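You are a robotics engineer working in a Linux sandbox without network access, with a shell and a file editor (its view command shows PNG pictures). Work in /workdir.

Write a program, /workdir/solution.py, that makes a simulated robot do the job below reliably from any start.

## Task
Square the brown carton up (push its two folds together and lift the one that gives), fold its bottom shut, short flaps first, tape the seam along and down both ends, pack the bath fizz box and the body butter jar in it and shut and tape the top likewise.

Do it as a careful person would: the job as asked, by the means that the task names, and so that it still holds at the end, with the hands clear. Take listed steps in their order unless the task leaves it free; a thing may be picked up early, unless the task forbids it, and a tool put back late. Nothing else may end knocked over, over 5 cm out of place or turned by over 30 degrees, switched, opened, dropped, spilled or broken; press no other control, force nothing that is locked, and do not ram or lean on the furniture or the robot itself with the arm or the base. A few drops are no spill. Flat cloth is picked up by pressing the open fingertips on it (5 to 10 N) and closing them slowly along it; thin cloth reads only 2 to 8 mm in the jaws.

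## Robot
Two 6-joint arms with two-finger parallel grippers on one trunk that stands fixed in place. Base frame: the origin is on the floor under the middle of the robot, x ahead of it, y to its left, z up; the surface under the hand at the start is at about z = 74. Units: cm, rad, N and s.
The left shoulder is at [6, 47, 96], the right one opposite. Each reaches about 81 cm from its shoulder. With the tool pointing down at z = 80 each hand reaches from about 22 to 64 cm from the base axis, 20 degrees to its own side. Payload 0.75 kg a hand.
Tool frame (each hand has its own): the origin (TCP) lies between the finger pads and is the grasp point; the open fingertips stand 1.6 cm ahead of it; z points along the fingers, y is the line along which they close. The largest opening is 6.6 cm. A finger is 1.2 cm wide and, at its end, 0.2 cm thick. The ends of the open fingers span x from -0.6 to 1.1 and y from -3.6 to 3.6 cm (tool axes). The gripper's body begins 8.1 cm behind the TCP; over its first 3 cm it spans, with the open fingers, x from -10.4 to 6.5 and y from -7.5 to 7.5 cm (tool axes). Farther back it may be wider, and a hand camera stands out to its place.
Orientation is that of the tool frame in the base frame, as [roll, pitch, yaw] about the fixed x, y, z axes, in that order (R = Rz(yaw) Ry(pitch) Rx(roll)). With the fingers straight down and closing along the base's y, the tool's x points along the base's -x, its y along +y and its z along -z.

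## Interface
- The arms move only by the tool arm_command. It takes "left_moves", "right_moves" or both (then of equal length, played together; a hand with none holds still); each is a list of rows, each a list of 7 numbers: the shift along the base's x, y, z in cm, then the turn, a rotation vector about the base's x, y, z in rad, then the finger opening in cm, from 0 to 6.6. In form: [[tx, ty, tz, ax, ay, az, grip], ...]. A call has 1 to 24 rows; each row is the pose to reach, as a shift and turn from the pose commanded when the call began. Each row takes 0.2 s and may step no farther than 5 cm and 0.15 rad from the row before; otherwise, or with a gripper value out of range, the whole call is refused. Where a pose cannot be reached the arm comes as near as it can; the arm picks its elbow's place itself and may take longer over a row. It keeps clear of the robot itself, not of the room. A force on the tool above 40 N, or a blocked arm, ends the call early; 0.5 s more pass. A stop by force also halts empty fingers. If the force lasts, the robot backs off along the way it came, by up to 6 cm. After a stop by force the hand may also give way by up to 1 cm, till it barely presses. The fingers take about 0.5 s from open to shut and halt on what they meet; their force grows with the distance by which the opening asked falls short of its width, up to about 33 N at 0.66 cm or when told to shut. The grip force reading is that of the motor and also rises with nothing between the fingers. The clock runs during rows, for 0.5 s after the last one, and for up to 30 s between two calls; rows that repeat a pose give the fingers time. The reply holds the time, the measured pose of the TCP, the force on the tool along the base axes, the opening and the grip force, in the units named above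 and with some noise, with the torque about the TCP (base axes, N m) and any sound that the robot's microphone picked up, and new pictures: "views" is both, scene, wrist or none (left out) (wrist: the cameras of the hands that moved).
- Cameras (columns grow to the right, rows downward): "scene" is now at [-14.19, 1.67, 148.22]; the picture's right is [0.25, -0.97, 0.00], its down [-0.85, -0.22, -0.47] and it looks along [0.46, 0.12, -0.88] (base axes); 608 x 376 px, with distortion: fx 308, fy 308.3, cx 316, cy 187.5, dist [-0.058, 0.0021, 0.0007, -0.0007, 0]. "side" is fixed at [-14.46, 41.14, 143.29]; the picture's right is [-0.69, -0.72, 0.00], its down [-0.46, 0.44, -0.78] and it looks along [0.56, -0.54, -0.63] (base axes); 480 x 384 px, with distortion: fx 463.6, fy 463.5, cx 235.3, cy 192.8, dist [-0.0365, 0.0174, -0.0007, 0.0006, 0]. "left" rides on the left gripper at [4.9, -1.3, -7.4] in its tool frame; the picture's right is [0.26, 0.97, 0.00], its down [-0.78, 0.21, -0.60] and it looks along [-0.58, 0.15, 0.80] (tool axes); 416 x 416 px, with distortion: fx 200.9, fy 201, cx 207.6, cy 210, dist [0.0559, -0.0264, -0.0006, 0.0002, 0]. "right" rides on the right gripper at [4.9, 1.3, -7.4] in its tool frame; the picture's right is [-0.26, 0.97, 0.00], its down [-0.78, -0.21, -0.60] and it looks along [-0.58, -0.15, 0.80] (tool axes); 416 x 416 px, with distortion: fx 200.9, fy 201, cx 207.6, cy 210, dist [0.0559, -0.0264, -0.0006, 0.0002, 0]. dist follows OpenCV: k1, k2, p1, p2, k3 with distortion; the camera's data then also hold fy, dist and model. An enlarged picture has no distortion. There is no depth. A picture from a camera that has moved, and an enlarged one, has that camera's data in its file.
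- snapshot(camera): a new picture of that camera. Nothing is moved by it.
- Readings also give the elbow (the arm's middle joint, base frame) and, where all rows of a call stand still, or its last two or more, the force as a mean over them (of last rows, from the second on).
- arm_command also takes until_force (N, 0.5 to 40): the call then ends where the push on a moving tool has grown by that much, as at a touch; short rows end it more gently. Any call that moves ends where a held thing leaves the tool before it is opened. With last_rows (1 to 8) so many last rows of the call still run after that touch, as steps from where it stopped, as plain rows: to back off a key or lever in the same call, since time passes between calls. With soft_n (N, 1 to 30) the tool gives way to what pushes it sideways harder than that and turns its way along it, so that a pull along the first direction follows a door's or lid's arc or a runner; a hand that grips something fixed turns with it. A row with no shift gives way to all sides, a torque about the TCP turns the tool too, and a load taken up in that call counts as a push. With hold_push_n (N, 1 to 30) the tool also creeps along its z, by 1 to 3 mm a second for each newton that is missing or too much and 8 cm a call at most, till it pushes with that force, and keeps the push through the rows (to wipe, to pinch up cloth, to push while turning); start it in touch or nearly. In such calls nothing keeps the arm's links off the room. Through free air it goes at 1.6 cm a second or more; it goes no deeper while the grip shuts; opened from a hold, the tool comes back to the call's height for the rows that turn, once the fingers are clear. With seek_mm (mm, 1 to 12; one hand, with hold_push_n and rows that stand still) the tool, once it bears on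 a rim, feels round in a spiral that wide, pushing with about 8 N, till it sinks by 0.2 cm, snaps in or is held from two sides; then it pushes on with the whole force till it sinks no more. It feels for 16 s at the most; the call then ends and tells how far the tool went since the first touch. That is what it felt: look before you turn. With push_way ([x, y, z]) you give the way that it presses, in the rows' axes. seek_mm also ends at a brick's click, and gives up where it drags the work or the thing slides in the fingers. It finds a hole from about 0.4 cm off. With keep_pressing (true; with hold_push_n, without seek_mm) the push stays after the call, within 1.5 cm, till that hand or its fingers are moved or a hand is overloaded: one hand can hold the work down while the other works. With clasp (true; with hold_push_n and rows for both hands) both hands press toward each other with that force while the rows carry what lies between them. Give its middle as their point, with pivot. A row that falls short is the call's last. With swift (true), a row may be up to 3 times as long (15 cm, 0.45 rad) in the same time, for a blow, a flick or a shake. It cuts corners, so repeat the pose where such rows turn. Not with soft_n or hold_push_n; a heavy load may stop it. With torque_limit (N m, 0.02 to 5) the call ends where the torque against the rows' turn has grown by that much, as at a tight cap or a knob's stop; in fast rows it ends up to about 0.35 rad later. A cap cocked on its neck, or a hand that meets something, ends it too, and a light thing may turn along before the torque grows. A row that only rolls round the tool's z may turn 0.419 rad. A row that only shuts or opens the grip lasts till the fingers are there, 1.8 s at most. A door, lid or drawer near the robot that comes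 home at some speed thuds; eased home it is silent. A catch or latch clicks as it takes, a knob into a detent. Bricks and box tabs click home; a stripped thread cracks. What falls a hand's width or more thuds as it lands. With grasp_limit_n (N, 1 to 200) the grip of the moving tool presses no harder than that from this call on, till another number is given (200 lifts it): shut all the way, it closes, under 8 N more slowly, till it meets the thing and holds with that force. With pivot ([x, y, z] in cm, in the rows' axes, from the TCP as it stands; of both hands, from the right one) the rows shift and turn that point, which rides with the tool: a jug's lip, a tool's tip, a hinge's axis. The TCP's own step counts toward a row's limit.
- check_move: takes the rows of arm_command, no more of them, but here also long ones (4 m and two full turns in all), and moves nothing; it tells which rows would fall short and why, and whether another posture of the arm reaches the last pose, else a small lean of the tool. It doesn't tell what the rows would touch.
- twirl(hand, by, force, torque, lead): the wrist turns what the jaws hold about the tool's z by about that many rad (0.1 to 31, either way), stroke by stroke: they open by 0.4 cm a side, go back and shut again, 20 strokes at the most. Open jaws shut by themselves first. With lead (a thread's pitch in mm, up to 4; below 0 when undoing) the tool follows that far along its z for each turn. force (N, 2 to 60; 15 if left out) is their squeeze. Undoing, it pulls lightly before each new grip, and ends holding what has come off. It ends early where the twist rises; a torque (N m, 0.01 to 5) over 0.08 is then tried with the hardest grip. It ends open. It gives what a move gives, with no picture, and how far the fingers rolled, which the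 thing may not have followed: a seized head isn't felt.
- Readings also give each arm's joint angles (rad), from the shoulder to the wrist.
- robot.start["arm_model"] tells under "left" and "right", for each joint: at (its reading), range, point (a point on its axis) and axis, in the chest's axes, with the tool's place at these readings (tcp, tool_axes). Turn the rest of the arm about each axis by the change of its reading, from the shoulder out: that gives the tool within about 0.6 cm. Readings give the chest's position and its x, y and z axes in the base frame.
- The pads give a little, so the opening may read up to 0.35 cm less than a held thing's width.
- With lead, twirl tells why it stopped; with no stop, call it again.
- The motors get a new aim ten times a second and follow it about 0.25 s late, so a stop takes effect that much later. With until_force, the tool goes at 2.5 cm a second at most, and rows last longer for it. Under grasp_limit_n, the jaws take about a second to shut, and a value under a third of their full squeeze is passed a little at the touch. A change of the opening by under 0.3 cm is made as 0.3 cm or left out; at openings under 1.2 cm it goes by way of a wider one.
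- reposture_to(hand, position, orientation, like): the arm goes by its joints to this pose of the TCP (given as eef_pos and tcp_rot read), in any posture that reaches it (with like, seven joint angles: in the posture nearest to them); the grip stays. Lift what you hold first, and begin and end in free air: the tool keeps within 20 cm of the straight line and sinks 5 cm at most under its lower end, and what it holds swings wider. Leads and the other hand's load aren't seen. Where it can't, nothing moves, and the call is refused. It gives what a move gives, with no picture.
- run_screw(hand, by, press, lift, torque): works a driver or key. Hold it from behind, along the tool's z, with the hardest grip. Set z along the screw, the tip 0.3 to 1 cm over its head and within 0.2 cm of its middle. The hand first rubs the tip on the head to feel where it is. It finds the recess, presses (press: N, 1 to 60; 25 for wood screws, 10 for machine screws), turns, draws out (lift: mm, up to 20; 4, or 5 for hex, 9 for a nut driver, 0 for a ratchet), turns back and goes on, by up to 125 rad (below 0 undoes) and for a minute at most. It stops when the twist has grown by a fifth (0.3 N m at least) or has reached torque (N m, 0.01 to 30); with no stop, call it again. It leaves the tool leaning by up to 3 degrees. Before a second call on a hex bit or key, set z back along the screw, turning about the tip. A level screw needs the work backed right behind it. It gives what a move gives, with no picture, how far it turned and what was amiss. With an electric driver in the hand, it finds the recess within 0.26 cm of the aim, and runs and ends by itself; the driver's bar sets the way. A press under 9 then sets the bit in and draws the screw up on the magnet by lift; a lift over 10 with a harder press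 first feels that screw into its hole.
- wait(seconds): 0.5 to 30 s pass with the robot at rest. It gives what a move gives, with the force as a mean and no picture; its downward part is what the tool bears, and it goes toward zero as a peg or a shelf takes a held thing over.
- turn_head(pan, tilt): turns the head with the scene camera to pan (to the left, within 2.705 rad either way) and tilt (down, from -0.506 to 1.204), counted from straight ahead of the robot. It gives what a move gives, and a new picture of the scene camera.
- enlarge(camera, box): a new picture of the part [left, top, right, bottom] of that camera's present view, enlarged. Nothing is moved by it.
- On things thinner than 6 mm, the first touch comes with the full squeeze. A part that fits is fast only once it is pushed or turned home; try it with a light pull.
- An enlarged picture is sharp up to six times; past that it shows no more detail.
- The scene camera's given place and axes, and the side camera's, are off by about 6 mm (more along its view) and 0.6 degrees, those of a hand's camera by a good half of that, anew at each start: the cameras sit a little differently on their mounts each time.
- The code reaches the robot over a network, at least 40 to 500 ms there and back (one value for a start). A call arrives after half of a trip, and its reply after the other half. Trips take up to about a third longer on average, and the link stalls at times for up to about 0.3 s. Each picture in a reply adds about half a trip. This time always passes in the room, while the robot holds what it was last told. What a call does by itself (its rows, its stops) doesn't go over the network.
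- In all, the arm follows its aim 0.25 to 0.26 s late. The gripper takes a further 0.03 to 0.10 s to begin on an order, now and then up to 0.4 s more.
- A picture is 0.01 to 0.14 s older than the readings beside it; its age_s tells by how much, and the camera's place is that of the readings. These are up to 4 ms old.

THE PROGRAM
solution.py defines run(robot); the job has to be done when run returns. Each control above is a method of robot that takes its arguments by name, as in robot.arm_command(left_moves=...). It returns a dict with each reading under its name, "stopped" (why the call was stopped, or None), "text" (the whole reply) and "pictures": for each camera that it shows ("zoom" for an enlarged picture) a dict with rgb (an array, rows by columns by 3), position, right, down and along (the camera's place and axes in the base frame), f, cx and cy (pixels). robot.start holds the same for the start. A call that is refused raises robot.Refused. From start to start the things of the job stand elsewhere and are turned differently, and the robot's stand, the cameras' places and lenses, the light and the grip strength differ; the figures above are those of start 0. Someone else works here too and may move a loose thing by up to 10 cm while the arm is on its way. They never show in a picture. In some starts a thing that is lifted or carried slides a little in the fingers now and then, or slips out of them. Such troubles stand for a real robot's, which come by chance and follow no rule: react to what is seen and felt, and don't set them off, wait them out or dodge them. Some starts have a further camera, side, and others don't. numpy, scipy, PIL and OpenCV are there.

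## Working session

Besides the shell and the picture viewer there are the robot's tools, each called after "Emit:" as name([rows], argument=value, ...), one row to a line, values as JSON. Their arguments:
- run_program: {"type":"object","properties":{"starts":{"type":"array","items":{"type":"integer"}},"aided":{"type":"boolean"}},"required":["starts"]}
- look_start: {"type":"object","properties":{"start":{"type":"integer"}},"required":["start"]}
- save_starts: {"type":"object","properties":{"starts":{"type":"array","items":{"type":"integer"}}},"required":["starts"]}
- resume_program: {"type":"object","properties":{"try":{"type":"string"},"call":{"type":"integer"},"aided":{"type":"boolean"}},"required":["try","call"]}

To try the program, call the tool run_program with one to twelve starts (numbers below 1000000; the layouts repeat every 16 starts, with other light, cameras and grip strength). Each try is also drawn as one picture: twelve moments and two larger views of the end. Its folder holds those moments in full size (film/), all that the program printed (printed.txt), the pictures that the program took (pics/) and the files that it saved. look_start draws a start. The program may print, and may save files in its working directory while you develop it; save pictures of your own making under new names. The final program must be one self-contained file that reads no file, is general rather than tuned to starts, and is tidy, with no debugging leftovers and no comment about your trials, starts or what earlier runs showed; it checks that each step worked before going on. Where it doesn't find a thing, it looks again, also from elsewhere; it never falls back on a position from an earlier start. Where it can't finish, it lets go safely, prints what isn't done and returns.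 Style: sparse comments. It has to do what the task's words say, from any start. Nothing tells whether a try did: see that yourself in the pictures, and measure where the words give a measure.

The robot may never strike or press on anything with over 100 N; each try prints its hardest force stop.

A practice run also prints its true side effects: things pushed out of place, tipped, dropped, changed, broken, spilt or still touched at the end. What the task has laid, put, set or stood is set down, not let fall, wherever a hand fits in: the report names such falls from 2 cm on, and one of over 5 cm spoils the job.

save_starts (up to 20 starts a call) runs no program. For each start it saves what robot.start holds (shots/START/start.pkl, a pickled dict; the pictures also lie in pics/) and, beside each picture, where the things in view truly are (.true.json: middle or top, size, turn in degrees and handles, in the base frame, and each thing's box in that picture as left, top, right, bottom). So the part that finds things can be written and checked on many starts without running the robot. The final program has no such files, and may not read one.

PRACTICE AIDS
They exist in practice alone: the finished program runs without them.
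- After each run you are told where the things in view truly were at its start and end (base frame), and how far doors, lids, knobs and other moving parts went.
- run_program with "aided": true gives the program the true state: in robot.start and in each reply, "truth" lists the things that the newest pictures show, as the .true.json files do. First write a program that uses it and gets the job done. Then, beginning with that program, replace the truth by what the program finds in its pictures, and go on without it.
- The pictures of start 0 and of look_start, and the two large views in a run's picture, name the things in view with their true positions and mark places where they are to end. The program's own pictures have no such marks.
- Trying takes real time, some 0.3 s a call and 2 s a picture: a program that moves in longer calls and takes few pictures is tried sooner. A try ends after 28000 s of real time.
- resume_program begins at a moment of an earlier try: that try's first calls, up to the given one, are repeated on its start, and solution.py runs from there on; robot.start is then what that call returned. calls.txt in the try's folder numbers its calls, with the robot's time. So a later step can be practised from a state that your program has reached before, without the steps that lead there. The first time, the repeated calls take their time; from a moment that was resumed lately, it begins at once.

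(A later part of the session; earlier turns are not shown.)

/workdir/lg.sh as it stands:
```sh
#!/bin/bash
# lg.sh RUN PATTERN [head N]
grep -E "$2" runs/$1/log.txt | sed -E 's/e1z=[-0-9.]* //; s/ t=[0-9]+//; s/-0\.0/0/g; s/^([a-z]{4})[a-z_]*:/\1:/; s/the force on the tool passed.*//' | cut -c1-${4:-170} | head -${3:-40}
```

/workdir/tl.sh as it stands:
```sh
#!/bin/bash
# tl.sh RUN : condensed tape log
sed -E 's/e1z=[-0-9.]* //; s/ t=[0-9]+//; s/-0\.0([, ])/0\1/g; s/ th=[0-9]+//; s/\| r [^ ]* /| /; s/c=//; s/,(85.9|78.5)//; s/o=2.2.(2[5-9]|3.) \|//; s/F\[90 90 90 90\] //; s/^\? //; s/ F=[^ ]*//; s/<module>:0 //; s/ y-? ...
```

Emit:
run_program(starts=[16,17,25,28,19,26], aided=true)

```text
start 16: the program ran to its end; ended at 718 s after 464 calls; force stops 0; side effects: none; picture: runs/066_start16/film.png
truly, at the start (base frame, cm): brown carton middle [34.3, -10.8, 74.2], turned -63.0 degrees; bath fizz box middle [46.1, 22.5, 77.4], turned -85.0 degrees; brown carton inside top [31.0, -12.4, 81.8], turned -63.0 degrees; body butter jar middle [37.0, 22.1, 77.6], turned -88.0 degrees; brown carton left bottom flap middle [26.1, -11.6, 74.8], turned to 0.0 degrees (shut 90.0, open 0.0); brown carton left wall middle [33.0, -8.1, 74.8], turned to 2.0 degrees (shut 90.0, open 0.0); brown carton front bottom flap middle [27.1, -14.4, 74.2], turned to 0.0 degrees (shut 90.0, open 0.0); brown carton back bottom flap middle [33.9, -27.8, 75.1], turned to 0.0 degrees (shut 90.0, open 0.0); brown carton back wall middle [41.1, -24.1, 75.1], turned to 178.0 degrees (shut 90.0, open 0.0); brown carton left top flap middle [39.9, -4.6, 74.8], turned to 0.0 degrees (shut 90.0, open 0.0); brown carton front top flap middle [41.6, -7.1, 74.2], turned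 to 0.0 degrees (shut 90.0, open 0.0); brown carton right bottom flap middle [35.6, -30.3, 74.4], turned to -0.0 degrees (shut 90.0, open 0.0); brown carton right wall middle [42.5, -26.8, 74.4], turned to 2.0 degrees (shut 90.0, open 0.0); brown carton back top flap middle [48.4, -20.4, 75.1], turned to 0.0 degrees (shut 90.0, open 0.0); brown carton right top flap middle [49.4, -23.3, 74.4], turned to -0.0 degrees (shut 90.0, open 0.0); order board middle [41.3, 22.3, 74.4], turned -88.0 degrees
truly, at the end (base frame, cm): brown carton middle [38.5, 4.7, 78.5], turned -10.0 degrees; bath fizz box middle [33.7, -4.3, 77.2], turned -10.0 degrees; brown carton inside top [37.1, -2.9, 74.8], turned -10.0 degrees; body butter jar middle [43.9, -2.5, 77.4], turned -121.0 degrees; red tape gun middle [42.3, -47.5, 76.9], turned 12.0 degrees; brown carton front top flap middle [37.8, 0.9, 82.8], turned to 90.3 degrees (shut 90.0, open 0.0); brown carton left top flap middle [30.4, -1.6, 82.4], turned to 90.0 degrees (shut 90.0, open 0.0); order board middle [41.3, 22.3, 74.4], turned -88.0 degrees; brown carton left wall middle [26.6, -1.0, 78.5], turned to 89.4 degrees (shut 90.0, open 0.0); brown carton back top flap middle [36.5, -6.7, 82.8], turned to 90.3 degrees (shut 90.0, open 0.0); brown carton right top flap middle [43.9, -4.2, 82.4], turned to 90.0 degrees (shut 90.0, open 0.0); brown carton left bottom flap middle [30.4, -1.6, 74.5], turned to 89.7 degrees (shut 90.0, open 0.0); brown carton front bottom flap middle [37.8, 0.9, 74.2], turned to 90.0 degrees (shut 90.0, open 0.0); brown carton back wall middle [35.8, -10.5, 78.5], turned to 90.6 degrees (shut 90.0, open 0.0); brown carton right wall middle [47.6, -4.8, 78.5], turned to 89.4 degrees (shut 90.0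, open 0.0); brown carton back bottom flap middle [36.5, -6.7, 74.2], turned to 90.0 degrees (shut 90.0, open 0.0)
truly, parts that move: brown carton left bottom flap turns from 90 (shut) to 0 (open) degrees: 0 at the start, 0 to 103 on the way, 89.7 at the end; brown carton left wall turns from 90 (shut) to 0 (open) degrees: 2 at the start, 2 to 135 on the way, 89.4 at the end; brown carton front bottom flap turns from 90 (shut) to 0 (open) degrees: 0 at the start, -102.5 to 90.3 on the way, 90 at the end; brown carton back bottom flap turns from 90 (shut) to 0 (open) degrees: 0 at the start, -100.4 to 90.3 on the way, 90 at the end; brown carton back wall turns from 90 (shut) to 0 (open) degrees: 178 at the start, 45 to 178 on the way, 90.6 at the end; brown carton left top flap turns from 90 (shut) to 0 (open) degrees: 0 at the start, 0 to 105.8 on the way, 90 at the end; brown carton front top flap turns from 90 (shut) to 0 (open) degrees: 0 at the start, -99.6 to 90.3 on the way, 90.3 at the end; brown carton right bottom flap turns from 90 (shut) to 0 (open) degrees: -0 at the start, -0 to 104.8 on the way, 89.7 at the end
['', 'rip', 'rip', 'ripriprip', 'rip, riprip, rip', 'rip', 'rip', 'rip']
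['snaprip', 'rip, snap, rip', 'rip', 'ripriprip', 'rip, riprip, rip', 'rip', 'riprip', 'snap, rip']

start 17: the program ran to its end; ended at 414 s after 256 calls; force stops 1, the hardest at 46 N; side effects: order carton back is still touched; picture: runs/066_start17/film.png
truly, at the start (base frame, cm): bath fizz box middle [46.8, 29.2, 77.4], turned -102.0 degrees; brown carton inside top [37.0, 0.2, 81.8], turned 2.0 degrees; body butter jar middle [38.0, 31.6, 77.6], turned -105.0 degrees; brown carton left bottom flap middle [34.1, -3.9, 74.8], turned to 0.0 degrees (shut 90.0, open 0.0); brown carton front bottom flap middle [37.2, -4.2, 74.2], turned to 0.0 degrees (shut 90.0, open 0.0); brown carton left wall middle [33.9, 3.8, 74.8], turned to 2.0 degrees (shut 90.0, open 0.0); order board middle [42.1, 30.5, 74.4], turned -105.0 degrees; brown carton back bottom flap middle [52.1, -3.7, 75.1], turned to 0.0 degrees (shut 90.0, open 0.0); brown carton left top flap middle [33.7, 11.6, 74.8], turned to 0.0 degrees (shut 90.0, open 0.0); brown carton front top flap middle [36.6, 12.1, 74.2], turned to 0.0 degrees (shut 90.0, open 0.0); brown carton back wall middle [51.9, 4.4, 75.1], turned to 178.0 degrees (shut 90.0, open 0.0); brown carton right bottom flap middle [55.1, -3.2, 74.4], turned to -0.0 degrees (shut 90.0, open 0.0); brown carton back top flap middle [51.6, 12.5, 75.1], turned to 0.0 degrees (shut 90.0, open 0.0); brown carton right top flap middle [54.7, 12.2, 74.4], turned to -0.0 degrees (shut 90.0, open 0.0); red tape gun middle [41.0, -38.0, 76.9], turned 10.0 degrees
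truly, at the end (base frame, cm): brown carton middle [39.3, 4.4, 78.5], turned -15.0 degrees; bath fizz box middle [46.8, 29.2, 77.4], turned -102.0 degrees; brown carton inside top [37.3, -3.0, 74.8], turned -15.0 degrees; body butter jar middle [38.0, 31.6, 77.6], turned -105.0 degrees; brown carton back wall middle [34.8, -10.3, 78.5], turned to 88.1 degrees (shut 90.0, open 0.0); brown carton front top flap middle [39.3, 4.3, 86.6], turned to 1.2 degrees (shut 90.0, open 0.0); brown carton back top flap middle [34.9, -10.2, 86.6], turned to 1.4 degrees (shut 90.0, open 0.0); brown carton back bottom flap middle [35.8, -6.6, 74.2], turned to 90.2 degrees (shut 90.0, open 0.0); brown carton front bottom flap middle [38.3, 0.7, 74.2], turned to 90.2 degrees (shut 90.0, open 0.0); brown carton right bottom flap middle [43.8, -4.6, 74.6], turned to 89.9 degrees (shut 90.0, open 0.0); brown carton left bottom flap middle [30.4, -1.3, 74.6], turned to 89.9 degrees (shut 90.0, open 0.0); brown carton right top flap middle [47.4, -5.7, 86.2], turned to -0.1 degrees (shut 90.0, open 0.0); brown carton right wall middle [47.4, -5.8, 78.5], turned to 91.9 degrees (shut 90.0, open 0.0); brown carton left wall middle [26.8, -0.2, 78.5], turned to 91.9 degrees (shut 90.0, open 0.0); brown carton left top flap middle [26.8, -0.2, 86.2], turned to 0.4 degrees (shut 90.0, open 0.0); order board middle [42.1, 30.5, 74.4], turned -105.0 degrees
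truly, parts that move: brown carton left bottom flap turns from 90 (shut) to 0 (open) degrees: 0 at the start, 0 to 103.9 on the way, 89.9 at the end; brown carton front bottom flap turns from 90 (shut) to 0 (open) degrees: 0 at the start, -102.9 to 90.3 on the way, 90.2 at the end; brown carton left wall turns from 90 (shut) to 0 (open) degrees: 2 at the start, 2 to 135 on the way, 91.9 at the end; brown carton back bottom flap turns from 90 (shut) to 0 (open) degrees: 0 at the start, -101.9 to 90.3 on the way, 90.2 at the end; brown carton left top flap turns from 90 (shut) to 0 (open) degrees: 0 at the start, 0 to 0.4 on the way, 0.4 at the end; brown carton front top flap turns from 90 (shut) to 0 (open) degrees: 0 at the start, -6.1 to 4.2 on the way, 1.2 at the end; brown carton back wall turns from 90 (shut) to 0 (open) degrees: 178 at the start, 45 to 178 on the way, 88.1 at the end; brown carton right bottom flap turns from 90 (shut) to 0 (open) degrees: -0 at the start, -0.1 to 109.6 on the way, 89.9 at the end
['', 'rip', 'rip', 'ripriprip', 'rip, riprip, rip', 'rip', 'rip', '']
FAILED in turn_over Stopped('stopped in row 2 (left hand): the force on the tool passed its limit at 46 N (the readings are from after the stop); the commanded pose is no

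start 25: the program ran to its end; ended at 789 s after 442 calls; force stops 0; side effects: none; picture: runs/066_start25/film.png
truly, at the start (base frame, cm): brown carton middle [40.0, -9.6, 74.2], turned -92.0 degrees; bath fizz box middle [46.8, 14.5, 77.4], turned -94.0 degrees; brown carton inside top [36.3, -9.4, 81.8], turned -92.0 degrees; body butter jar middle [37.8, 15.7, 77.6], turned -97.0 degrees; brown carton back bottom flap middle [31.3, -24.2, 75.1], turned to 0.0 degrees (shut 90.0, open 0.0); brown carton front bottom flap middle [31.8, -9.3, 74.2], turned to 0.0 degrees (shut 90.0, open 0.0); brown carton left bottom flap middle [32.3, -6.3, 74.8], turned to 0.0 degrees (shut 90.0, open 0.0); brown carton back wall middle [39.4, -24.5, 75.1], turned to 178.0 degrees (shut 90.0, open 0.0); order board middle [42.0, 15.1, 74.4], turned -97.0 degrees; brown carton left wall middle [40.1, -6.5, 74.8], turned to 2.0 degrees (shut 90.0, open 0.0); brown carton back top flap middle [47.6, -24.8, 75.1], turned to 0.0 degrees (shut 90.0, open 0.0); brown carton front top flap middle [48.1, -9.9, 74.2], turned to 0.0 degrees (shut 90.0, open 0.0); brown carton left top flap middle [47.8, -6.8, 74.8], turned to 0.0 degrees (shut 90.0, open 0.0); carton leaflet middle [70.5, -12.5, 87.3], turned -100.0 degrees
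truly, at the end (base frame, cm): brown carton middle [43.6, 0.6, 78.5], turned -18.0 degrees; bath fizz box middle [37.1, -8.2, 77.2], turned -21.0 degrees; brown carton inside top [41.2, -6.7, 74.8], turned -18.0 degrees; body butter jar middle [46.2, -6.7, 77.4], turned -134.0 degrees; red tape gun middle [43.0, -52.5, 76.9], turned 10.0 degrees; brown carton left top flap middle [34.4, -4.6, 82.4], turned to 90.0 degrees (shut 90.0, open 0.0); order board middle [42.0, 15.1, 74.4], turned -97.0 degrees; brown carton front top flap middle [42.4, -3.1, 82.8], turned to 90.3 degrees (shut 90.0, open 0.0); brown carton left wall middle [30.8, -3.3, 78.5], turned to 91.5 degrees (shut 90.0, open 0.0); brown carton back top flap middle [39.6, -10.3, 82.8], turned to 90.3 degrees (shut 90.0, open 0.0); brown carton left bottom flap middle [34.4, -4.6, 74.5], turned to 89.7 degrees (shut 90.0, open 0.0); brown carton right top flap middle [47.5, -8.7, 82.4], turned to 90.0 degrees (shut 90.0, open 0.0); brown carton front bottom flap middle [42.4, -3.1, 74.2], turned to 90.0 degrees (shut 90.0, open 0.0)
truly, parts that move: brown carton back bottom flap turns from 90 (shut) to 0 (open) degrees: 0 at the start, -98.5 to 90.3 on the way, 90 at the end; brown carton front bottom flap turns from 90 (shut) to 0 (open) degrees: 0 at the start, -98.5 to 90.3 on the way, 90 at the end; brown carton left bottom flap turns from 90 (shut) to 0 (open) degrees: 0 at the start, 0 to 90 on the way, 89.7 at the end; brown carton back wall turns from 90 (shut) to 0 (open) degrees: 178 at the start, 45 to 178 on the way, 88.5 at the end; brown carton left wall turns from 90 (shut) to 0 (open) degrees: 2 at the start, 2 to 135 on the way, 91.5 at the end; brown carton back top flap turns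 from 90 (shut) to 0 (open) degrees: 0 at the start, -98.5 to 90.3 on the way, 90.3 at the end; brown carton front top flap turns from 90 (shut) to 0 (open) degrees: 0 at the start, -94.7 to 90.3 on the way, 90.3 at the end; brown carton left top flap turns from 90 (shut) to 0 (open) degrees: 0 at the start, 0 to 101.3 on the way, 90 at the end
['', 'rip', 'rip', 'riprip', 'rip, riprip, rip', 'rip', 'rip', 'rip']
['snaprip', 'rip, snap, rip', 'riprip', 'riprip', 'rip, riprip, rip', 'riprip', 'rip, snap, rip', '']

start 28: the program ran to its end; ended at 489 s after 297 calls; force stops 0; side effects: order butter is still touched; picture: runs/066_start28/film.png
truly, at the start (base frame, cm): brown carton middle [34.7, -2.0, 74.2], turned -87.0 degrees; bath fizz box middle [46.5, 24.6, 77.4], turned -86.0 degrees; brown carton inside top [31.0, -2.2, 81.8], turned -87.0 degrees; body butter jar middle [37.4, 24.4, 77.6], turned -89.0 degrees; brown carton back wall middle [35.6, -16.9, 75.1], turned to 178.0 degrees (shut 90.0, open 0.0); brown carton back bottom flap middle [27.4, -17.4, 75.1], turned to 0.0 degrees (shut 90.0, open 0.0); brown carton back top flap middle [43.7, -16.5, 75.1], turned to 0.0 degrees (shut 90.0, open 0.0); brown carton left wall middle [34.6, 1.0, 74.8], turned to 2.0 degrees (shut 90.0, open 0.0); brown carton front bottom flap middle [26.6, -2.4, 74.2], turned to 0.0 degrees (shut 90.0, open 0.0); brown carton left bottom flap middle [26.9, 0.6, 74.8], turned to 0.0 degrees (shut 90.0, open 0.0); brown carton front top flap middle [42.9, -1.5, 74.2], turned to 0.0 degrees (shut 90.0, open 0.0); brown carton left top flap middle [42.3, 1.5, 74.8], turned to 0.0 degrees (shut 90.0, open 0.0); order board middle [41.7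, 24.5, 74.4], turned -89.0 degrees; red tape gun middle [41.0, -43.0, 76.9], turned 10.0 degrees; carton leaflet middle [73.2, -5.2, 87.3], turned -96.0 degrees
truly, at the end (base frame, cm): brown carton middle [39.4, -18.0, 78.5], turned -2.0 degrees; bath fizz box middle [36.4, -4.5, 76.5], turned -14.0 degrees; brown carton inside top [39.2, -25.7, 74.8], turned -2.0 degrees; body butter jar middle [37.1, 24.5, 92.6], turned -88.0 degrees; order board middle [41.7, 24.5, 74.4], turned -89.0 degrees; brown carton left top flap middle [28.3, -25.4, 86.2], turned to 0.0 degrees (shut 90.0, open 0.0); brown carton back top flap middle [38.4, -36.2, 85.4], turned to -47.8 degrees (shut 90.0, open 0.0); brown carton front top flap middle [39.5, -15.1, 85.3], turned to -49.6 degrees (shut 90.0, open 0.0); brown carton left wall middle [28.3, -25.4, 78.5], turned to 91.5 degrees (shut 90.0, open 0.0); brown carton right top flap middle [49.7, -26.1, 86.2], turned to 0.1 degrees (shut 90.0, open 0.0); brown carton back wall middle [38.5, -33.4, 78.5], turned to 88.5 degrees (shut 90.0, open 0.0); brown carton left bottom flap middle [32.1, -25.6, 74.6], turned to 89.9 degrees (shut 90.0, open 0.0); brown carton back bottom flap middle [38.6, -29.6, 74.2], turned to 90.2 degrees (shut 90.0, open 0.0); brown carton front bottom flap middle [39.3, -21.9, 74.2], turned to 90.2 degrees (shut 90.0, open 0.0); brown carton right wall middle [49.7, -26.1, 78.5], turned to 91.5 degrees (shut 90.0, open 0.0); red tape gun middle [41.6, -43.4, 76.9], turned 8.0 degrees
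truly, parts that move: brown carton back wall turns from 90 (shut) to 0 (open) degrees: 178 at the start, 45 to 178 on the way, 88.5 at the end; brown carton back bottom flap turns from 90 (shut) to 0 (open) degrees: 0 at the start, -97 to 90.5 on the way, 90.2 at the end; brown carton back top flap turns from 90 (shut) to 0 (open) degrees: 0 at the start, -96.7 to 4.7 on the way, -47.8 at the end; brown carton left wall turns from 90 (shut) to 0 (open) degrees: 2 at the start, 2 to 135 on the way, 91.5 at the end; brown carton front bottom flap turns from 90 (shut) to 0 (open) degrees: 0 at the start, -99.6 to 90.3 on the way, 90.2 at the end; brown carton left bottom flap turns from 90 (shut) to 0 (open) degrees: 0 at the start, 0 to 93.4 on the way, 89.9 at the end; brown carton front top flap turns from 90 (shut) to 0 (open) degrees: 0 at the start, -98.9 to 2.8 on the way, -49.6 at the end; brown carton left top flap turns from 90 (shut) to 0 (open) degrees: 0 at the start, 0 to 0 on the way, 0 at the end
['', 'rip', 'rip', 'ripriprip', 'rip, riprip, rip', 'rip', 'rip', 'rip']
FAILED in pack_jar Trouble('the left hand cannot reach [ 45. -22.  96.]')

start 19: the program ran to its end; ended at 314 s after 190 calls; force stops 1, the hardest at 40 N; side effects: order carton right is still touched; order carton left bottom is still touched; order carton right top is still touched; order gun is still touched; order carton front bottom is still touched; picture: runs/066_start19/film.png
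truly, at the start (base frame, cm): brown carton middle [36.5, -13.0, 74.2], turned -90.0 degrees; bath fizz box middle [44.8, 18.5, 77.4], turned -87.0 degrees; brown carton inside top [32.7, -13.0, 81.8], turned -90.0 degrees; body butter jar middle [35.7, 18.5, 77.6], turned -90.0 degrees; brown carton back wall middle [36.5, -28.0, 75.1], turned to 178.0 degrees (shut 90.0, open 0.0); brown carton back bottom flap middle [28.3, -28.0, 75.1], turned to 0.0 degrees (shut 90.0, open 0.0); brown carton right wall middle [36.5, -31.0, 74.4], turned to 2.0 degrees (shut 90.0, open 0.0); brown carton back top flap middle [44.6, -28.0, 75.1], turned to 0.0 degrees (shut 90.0, open 0.0); brown carton right bottom flap middle [28.7, -31.0, 74.4], turned to -0.0 degrees (shut 90.0, open 0.0); brown carton right top flap middle [44.2, -31.0, 74.4], turned to -0.0 degrees (shut 90.0, open 0.0); brown carton left wall middle [36.5, -10.0, 74.8], turned to 2.0 degrees (shut 90.0, open 0.0); order board middle [40.0, 18.5, 74.4], turned -90.0 degrees; brown carton front bottom flap middle [28.3, -13.0, 74.2], turned to 0.0 degrees (shut 90.0, open 0.0); brown carton left bottom flap middle [28.7, -10.0, 74.8], turned to 0.0 degrees (shut 90.0, open 0.0); brown carton front top flap middle [44.6, -13.0, 74.2], turned to 0.0 degrees (shut 90.0, open 0.0); brown carton left top flap middle [44.2, -10.0, 74.8], turned to 0.0 degrees (shut 90.0, open 0.0)
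truly, at the end (base frame, cm): brown carton middle [30.6, 8.9, 85.9], turned 173.0 degrees; bath fizz box middle [44.8, 18.5, 77.4], turned -87.0 degrees; brown carton inside top [29.7, 1.4, 89.7], turned 173.0 degrees; body butter jar middle [35.7, 18.5, 77.6], turned -90.0 degrees; brown carton left bottom flap middle [36.2, 0.7, 89.9], turned to 89.6 degrees (shut 90.0, open 0.0); brown carton left wall middle [39.9, 0.1, 86.0], turned to 87.5 degrees (shut 90.0, open 0.0); brown carton front bottom flap middle [30.1, 5.2, 90.4], turned to 87.6 degrees (shut 90.0, open 0.0); red tape gun middle [39.3, -8.7, 102.4], turned -5.0 degrees; brown carton back bottom flap middle [28.5, -3.4, 93.0], turned to 46.8 degrees (shut 90.0, open 0.0); brown carton back wall middle [28.1, -6.2, 86.1], turned to 92.5 degrees (shut 90.0, open 0.0); brown carton left top flap middle [39.9, 0.0, 78.3], turned to 0.0 degrees (shut 90.0, open 0.0); brown carton right bottom flap middle [22.5, 2.1, 90.0], turned to 89.4 degrees (shut 90.0, open 0.0); brown carton back top flap middle [28.1, -6.3, 78.0], turned to 0.3 degrees (shut 90.0, open 0.0); brown carton front top flap middle [30.5, 8.6, 77.8], turned to 3.1 degrees (shut 90.0, open 0.0); brown carton right wall middle [18.7, 2.6, 86.0], turned to 87.5 degrees (shut 90.0, open 0.0); brown carton right top flap middle [18.8, 2.6, 78.3], turned to 0.8 degrees (shut 90.0, open 0.0)
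truly, parts that move: brown carton back wall turns from 90 (shut) to 0 (open) degrees: 178 at the start, 45 to 178 on the way, 92.5 at the end; brown carton back bottom flap turns from 90 (shut) to 0 (open) degrees: 0 at the start, -101.1 to 90.4 on the way, 46.8 at the end; brown carton right wall turns from 90 (shut) to 0 (open) degrees: 2 at the start, 2 to 135 on the way, 87.5 at the end; brown carton back top flap turns from 90 (shut) to 0 (open) degrees: 0 at the start, -0.5 to 3.7 on the way, 0.3 at the end; brown carton right bottom flap turns from 90 (shut) to 0 (open) degrees: -0 at the start, -0 to 102.8 on the way, 89.4 at the end; brown carton right top flap turns from 90 (shut) to 0 (open) degrees: -0 at the start, -0 to 0.8 on the way, 0.8 at the end; brown carton left wall turns from 90 (shut) to 0 (open) degrees: 2 at the start, 2 to 135 on the way, 87.5 at the end; brown carton front bottom flap turns from 90 (shut) to 0 (open) degrees: 0 at the start, -88.6 to 90.3 on the way, 87.6 at the end
FAILED in seal Stopped('stopped in row 8 (right hand): the force on the tool passed its limit at 40 N (the readings are from after the stop); the commanded pose is n

start 26: the program ran to its end; ended at 618 s after 363 calls; force stops 1, the hardest at 40 N; side effects: order carton back top is still touched; order carton front top is still touched; order gun is still touched; picture: runs/066_start26/film.png
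truly, at the start (base frame, cm): brown carton middle [39.7, -0.7, 74.2], turned -105.0 degrees; bath fizz box middle [43.1, 32.3, 77.4], turned 78.0 degrees; brown carton inside top [36.1, 0.2, 81.8], turned -105.0 degrees; body butter jar middle [51.8, 29.9, 77.6], turned 75.0 degrees; brown carton back wall middle [35.9, -15.2, 75.1], turned to 178.0 degrees (shut 90.0, open 0.0); brown carton back bottom flap middle [28.0, -13.1, 75.1], turned to 0.0 degrees (shut 90.0, open 0.0); brown carton front bottom flap middle [31.8, 1.4, 74.2], turned to 0.0 degrees (shut 90.0, open 0.0); brown carton left wall middle [40.4, 2.2, 74.8], turned to 2.0 degrees (shut 90.0, open 0.0); brown carton left bottom flap middle [33.0, 4.2, 74.8], turned to 0.0 degrees (shut 90.0, open 0.0); brown carton right bottom flap middle [27.6, -16.1, 74.4], turned to -0.0 degrees (shut 90.0, open 0.0); order board middle [47.7, 31.0, 74.4], turned 75.0 degrees; brown carton back top flap middle [43.8, -17.3, 75.1], turned to 0.0 degrees (shut 90.0, open 0.0); brown carton front top flap middle [47.6, -2.8, 74.2], turned to 0.0 degrees (shut 90.0, open 0.0); brown carton left top flap middle [47.9, 0.3, 74.8], turned to 0.0 degrees (shut 90.0, open 0.0); brown carton right top flap middle [42.6, -20.1, 74.4], turned to -0.0 degrees (shut 90.0, open 0.0); red tape gun middle [46.0, -43.0, 76.9], turned 10.0 degrees
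truly, at the end (base frame, cm): brown carton middle [40.3, 5.8, 78.5], turned -10.0 degrees; bath fizz box middle [35.4, -3.0, 77.2], turned 172.0 degrees; brown carton inside top [39.0, -1.8, 74.8], turned -10.0 degrees; body butter jar middle [45.5, -1.2, 77.4], turned 23.0 degrees; brown carton left top flap middle [32.2, -0.6, 82.4], turned to 89.7 degrees (shut 90.0, open 0.0); brown carton left wall middle [28.5, 0.1, 78.5], turned to 89.9 degrees (shut 90.0, open 0.0); brown carton front top flap middle [39.6, 2.0, 82.8], turned to 90.0 degrees (shut 90.0, open 0.0); red tape gun middle [55.6, -4.6, 89.5], turned -71.0 degrees; brown carton back top flap middle [38.3, -5.6, 82.8], turned to 89.6 degrees (shut 90.0, open 0.0); brown carton left bottom flap middle [32.2, -0.6, 74.5], turned to 89.7 degrees (shut 90.0, open 0.0); brown carton back wall middle [37.6, -9.4, 78.5], turned to 90.1 degrees (shut 90.0, open 0.0); brown carton front bottom flap middle [39.6, 2.0, 74.2], turned to 90.0 degrees (shut 90.0, open 0.0); brown carton back bottom flap middle [38.3, -5.6, 74.2], turned to 90.0 degrees (shut 90.0, open 0.0); brown carton right top flap middle [45.7, -3.0, 82.4], turned to 89.7 degrees (shut 90.0, open 0.0); brown carton right wall middle [49.5, -3.7, 78.5], turned to 89.9 degrees (shut 90.0, open 0.0); brown carton right bottom flap middle [45.7, -3.0, 74.5], turned to 89.7 degrees (shut 90.0, open 0.0)
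truly, parts that move: brown carton back wall turns from 90 (shut) to 0 (open) degrees: 178 at the start, 45 to 178 on the way, 90.1 at the end; brown carton back bottom flap turns from 90 (shut) to 0 (open) degrees: 0 at the start, -98 to 90.5 on the way, 90 at the end; brown carton front bottom flap turns from 90 (shut) to 0 (open) degrees: 0 at the start, -97.4 to 90.3 on the way, 90 at the end; brown carton left wall turns from 90 (shut) to 0 (open) degrees: 2 at the start, 2 to 135 on the way, 89.9 at the end; brown carton left bottom flap turns from 90 (shut) to 0 (open) degrees: 0 at the start, 0 to 98.6 on the way, 89.7 at the end; brown carton right bottom flap turns from 90 (shut) to 0 (open) degrees: -0 at the start, -0 to 103.9 on the way, 89.7 at the end; brown carton back top flap turns from 90 (shut) to 0 (open) degrees: 0 at the start, -97.7 to 90.6 on the way, 89.6 at the end; brown carton front top flap turns from 90 (shut) to 0 (open) degrees: 0 at the start, -97.5 to 90.3 on the way, 90 at the end
['', 'rip', 'rip', 'riprip', 'rip, riprip, rip', 'rip', 'rip', '']
FAILED in seal Stopped('stopped in row 4 (right hand): the force on the tool passed its limit at 40 N (the readings are from after the stop); the commanded pose is n
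```

```bash
cd /workdir && echo 17; ./lg.sh 066_start17 "^roll_over" 100 190 | tail -6; echo 28; ./lg.sh 066_start28 "^pack|^pick" 100 200 | sed -E 's/ F\[[^]]*\]//; s/ th=[0-9]+//; s/ F=[^ ]*//' | head -18 | tail -12; echo 19;  ./tl.sh 066_start19 | awk '/^== (6|14) /{p=1} /^CK|^FAIL/{p=0} p' | grep -v "^swing" | sed -E 's/^tape:[0-9]+ //; s/ f=[^ ]*//' | cut -c1-130; ./lg.sh 066_start19 "^fold" 100 190 | tail -6; echo 26; ./tl.sh 066_start26 | awk '/^== (14) /{p=1} /^CK|^FAIL/{p=0} p' | cut -c1-150
```

```text
17
roll:29 c=35.0,-4.0,86.2 y165 th=92 | l 37.4,4.3,87.5 e=0.9,0.9,-0.4 F=-8,15,4 | r 32.9,-11.7,87.5 e=0.1,-0.2,-0.3 F=-7,-15,8 
roll:29 c=35.4,-3.5,86.2 y162 th=92 pitch=30 | l 38.1,4.7,88.7 e=0.7,1.0,-0.5 F=-5,14,0 | r 33.9,-11.3,88.4 e=0.2,-0.3,-0.7 F=-6,-14,-9 
roll:29 c=35.5,-3.2,84.2 y-10 th=92 F[1 -1 0 0] pitch=59 | l 2.4,8.7,4.5 e=0.8,0.7,-0.3 F=-10,14,4 | r 0.8,-7.9,4.4 e=0.1,-0.4,-0.3 F=-10,-13,5 
roll:29 c=36.6,-2.6,78.5 y-14 th=92 F[1 2 -0 0] | l 2.1,8.2,1.1 e=0.7,0.2,1.0 F=-11,17,16 | r 1.5,-8.0,-0.2 e=0.1,-0.2,-0.2 F=-9,-9,6 
roll:30 c=37.1,-3.0,78.5 y-15 th=92 F[1 1 -0 0] | l 2.2,8.3,1.1 e=1.2,-0.1,3.6 F=-6,18,35 | r 1.3,-8.0,-3.1 e=0.2,-0.6,-0.5 F=-9,-13,8 
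roll:37 c=37.1,-3.0,78.5 y-15 th=92 F[1 1 -0 0] | l 2.2,8.4,0.7 e=0.0,0,0.0 F=-0,-0,-1 | r 1.4,-8.0,-3.5 e=0.1,0.0,0.1 F=2,0,-3  STOP row 2 (left hand): 
28
pick:18 c=39.4,-3.2,78.5 y-17 | l -0.7,26.6,-4.9 e=0,0.1,-0.3 o=4.8/9 
pick:22 c=39.4,-3.2,78.5 y-17 | l -0.7,26.7,10.9 e=0.1,0.2,-0.2 o=4.7/9 
pack:8 c=40.1,-13.9,78.5 y-2 | l -0.2,14.6,11.0 e=0.0,0.1,-0.2 o=4.7/9 | box -1.8,15.1,10.0 t27 | jar -4.3,38.1,-4.8 t0 
pack:9 c=40.1,-14.0,78.5 y-3 | l -0.1,14.6,11.1 e=0.1,-0.1,-0.1 o=4.7/10 | box -1.7,15.0,10.0 t28 | jar -4.5,38.2,-4.8 t0 
pack:10 c=40.2,-22.9,78.5 y1 | l -1.2,17.6,1.1 e=0,0.1,-0.1 o=4.7/10 | box -2.7,18.2,0.0 t28 | jar -1.7,47.3,-4.8 t0 
pack:11 c=40.6,-24.3,78.7 y5 pitch=88 | l -0.9,19.3,-4.5 e=0.3,0,0.3 o=4.7/10 | box -2.7,20.2,-5.2 t7 | jar 0.6,48.8,-4.8 t0 
pack:13 c=39.0,-25.6,78.7 y-2 pitch=88 | l -1.8,20.3,-4.5 e=0.1,-0.1,0.3 | box -3.3,21.0,-5.9 t0 | jar -3.3,49.9,-4.8 t0 
pack:14 c=39.0,-25.7,78.5 y-2 | l -1.1,20.1,1.4 e=0,-0.3,0.2 | box -3.3,21.1,-5.9 t0 | jar -3.2,50.0,-4.8 t0 
pack:15 c=39.0,-25.7,78.5 y-2 | l -0.3,26.6,11.4 e=0.0,0,0.2 | box -3.3,21.1,-5.9 t0 | jar -3.2,50.0,-4.8 t0 
pack:16 c=39.0,-25.7,78.5 y-2 | l -12.6,45.4,23.5 e=-0.2,0.1,0.5 | box -3.3,21.1,-5.9 t0 | jar -3.2,50.0,-4.8 t0 
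pick:9 c=39.0,-25.7,78.5 y-2 | l -2.5,50.4,11.8 e=0,0,-0.1 
pick:10 c=39.0,-25.7,78.5 y-2 | l -4.8,49.2,-0.2 e=-0.1,-0.1,-0.1 
19
== 6 seal
34.3,-5.6 y-16 F[90 81 90 90] | e=-0.2,0,0.2 r 11.7,-23.6,4.7 d=-0.1,0.4,-0.7 L2 T=0.25 
34.3,-5.6 y-16 F[90 81 90 90] | e=-0.2,0.0,-0.4 r 14.4,-0.7,-5.1 d=0.3,-0.5,0.0 L3 T=0.35 
34.3,-5.6 y-16 F[90 81 90 90] | e=0.1,0,-0.1 r 14.7,-0.1,-4.9 d=0.1,-0.1,0.0 L3 T=0.08 
34.3,-5.6 y-16 F[90 81 90 90] | e=0.1,-0.1,-0.5 r 14.1,0.2,-5.5 d=0.2,0.1,0 L3 T=0.12 
34.3,-5.6 y-16 F[90 81 90 90] | e=-0.1,0.0,-0.1 r 14.0,0.2,-5.1 d=0.0,-0.1,0 L3 T=0.24 
34.3,-5.6 y-16 F[90 81 90 90] | e=0.9,-0.7,0.3 r 12.1,0.1,-5.0 d=1.4,-0.2,-0.2 L7 T=-0.89 
34.3,-5.6 y-16 F[90 81 90 90] | e=0.7,-0.7,0.4 r 12.2,0.2,-2.8 d=1.7,0,-0.3 L7 T=-0.91  rip
34.3,-5.6 y-16 F[90 81 90 90] | e=0.8,-0.5,-0.1 r 12.0,0.2,-0.3 d=1.6,0.1,-0.2 L7 T=-1.07  rip
34.3,-5.6 y-16 F[90 81 90 90] | e=0.6,-0.4,0 r 11.3,-0.2,1.5 d=0.4,0.1,-0.9 L3 T=-0.30 
34.3,-5.6 y-16 F[90 81 90 90] | e=0.3,-0.5,1.0 r 11.9,-0.2,0.0 d=0.8,0,-0.9 L5 T=-0.66 
34.3,-5.6 y-16 F[90 81 90 90] | e=1.3,-1.0,0.3 o=2.3/33 | r 12.0,0.1,-1.7 d=2.4,0.6,-1.1 L10 T=-1.11  rip
33.6,-6.1,86.0 y-19 F[90 81 90 90] | e=2.7,-2.0,1.0 o=2.5/33 | r 12.4,-1.0,-1.6 d=4.0,-1.0,-0.8 L18 T=-2.37 
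30.1,-4.5 y-19 F[71 64 88 88] | l -2.8,-0.2,3.3 e=-0.7,-0.3,0.6 | r 12.2,-1.1,-1.8 d=3.9,-1.5,-1.1 L13 T=-0.95 
29.3,-0.2,86.1 y-8 F[54 46 88 87] | l 7.0,0.1,3.2 e=-0.5,-0.4,0.2 | r 12.1,-5.3,-1.9 d=3.0,-0.3,-1.2 L11 T=-0.60 
29.4,1.3,86.1 y-7 F[87 46 90 89] | l 7.2,-1.6,-0.8 e=-0.3,-0.4,0.4 | r 11.8,-6.4,-2.0 d=2.8,0.3,-1.2 L10 T=-0.59 
29.3,1.3,86.0 y-7 F[88 46 90 89] | e=2.8,-1.4,0.9 o=2.7/33 | r 11.8,-7.0,-2.4 d=4.3,0,-0.8 L20 T=-2.60 
29.3,1.4,86.0 y-7 F[88 47 90 89] | e=0,0,0.0 o=2.4/31 | r 11.6,-7.8,-2.4 d=3.3,0.5,-0.8 L22 T=-1.16  STOP row 8 (right hand): the 
fold:29 c=34.4,-5.3,85.9 y-16 th=91 F[-44 90 90 90] | l -6.6,14.2,4.3 e=-0.1,0.0,0.0 F=0,-0,6 
fold:30 c=34.4,-5.3,85.9 y-16 th=91 F[90 90 90 90] | l -6.6,-0.4,1.7 e=-0.2,-0.5,1.0 F=-0,-9,18 
fold:31 c=34.4,-5.3,85.9 y-16 th=91 F[90 90 90 90] | l -6.6,-0.5,1.7 e=-0.3,-0.5,2.0 F=-3,-6,27 
fold:32 c=34.3,-5.5,85.9 y-16 th=91 F[90 81 90 90] | r 7.4,-6.2,13.8 e=0.1,-0.2,0.2 F=-2,0,-8 
fold:33 c=34.3,-5.5,85.9 y-16 th=91 F[90 81 90 90] | r 0.2,-23.9,16.2 e=-0.1,0,0.5 F=9,5,4 
fold:34 c=34.3,-5.5,85.9 y-16 th=91 F[90 81 90 90] | r 8.0,-43.4,14.7 e=0.0,-0.1,0 F=2,0,4 
26
== 14 seal
swing_gun:4 38.9,-1.8 e=-0.2,0.1,0.2 r 7.1,-54.4,11.6 d=-0.1,0.7,-1.0 L11 T=-0.12 f=5,2,-5 
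tape:42 38.9,-1.8 e=0.1,0.1,0 r 12.1,-23.2,12.4 d=0.0,0.7,-0.2 L3 T=0.12 f=-14,-5,-11 
tape:44 39.0,-1.8 e=0,0.0,-0.4 r 14.4,0.1,-5.2 d=0,0.2,0.1 L3 T=-0.02 f=-18,-18,-7 
tape:45 39.0,-1.8 e=0.0,0.1,0.0 r 14.4,0.6,-4.7 d=-0.1,0.6,0.1 L3 T=0.08 f=-11,-9,-6 
tape:45 39.0,-1.8 e=0,0.0,0 r 14.0,0.3,-5.1 d=0.2,0,-0.1 L3 T=-0.10 f=-19,-18,-9 
tape:45 39.0,-1.8 e=0.1,0,-0.5 r 14.2,-0.2,-5.5 d=0.2,-0.4,-0.1 L3 T=0.40 f=10,8,-1 
tape:46 39.0,-1.8 e=0.0,0,0.0 r 12.0,-0.4,-7.1 d=0.2,-0.3,-0.1 L1 T=0.01 f=-15,-15,-6  STOP row 4 (right hand): the force on the tool passed its limit
```

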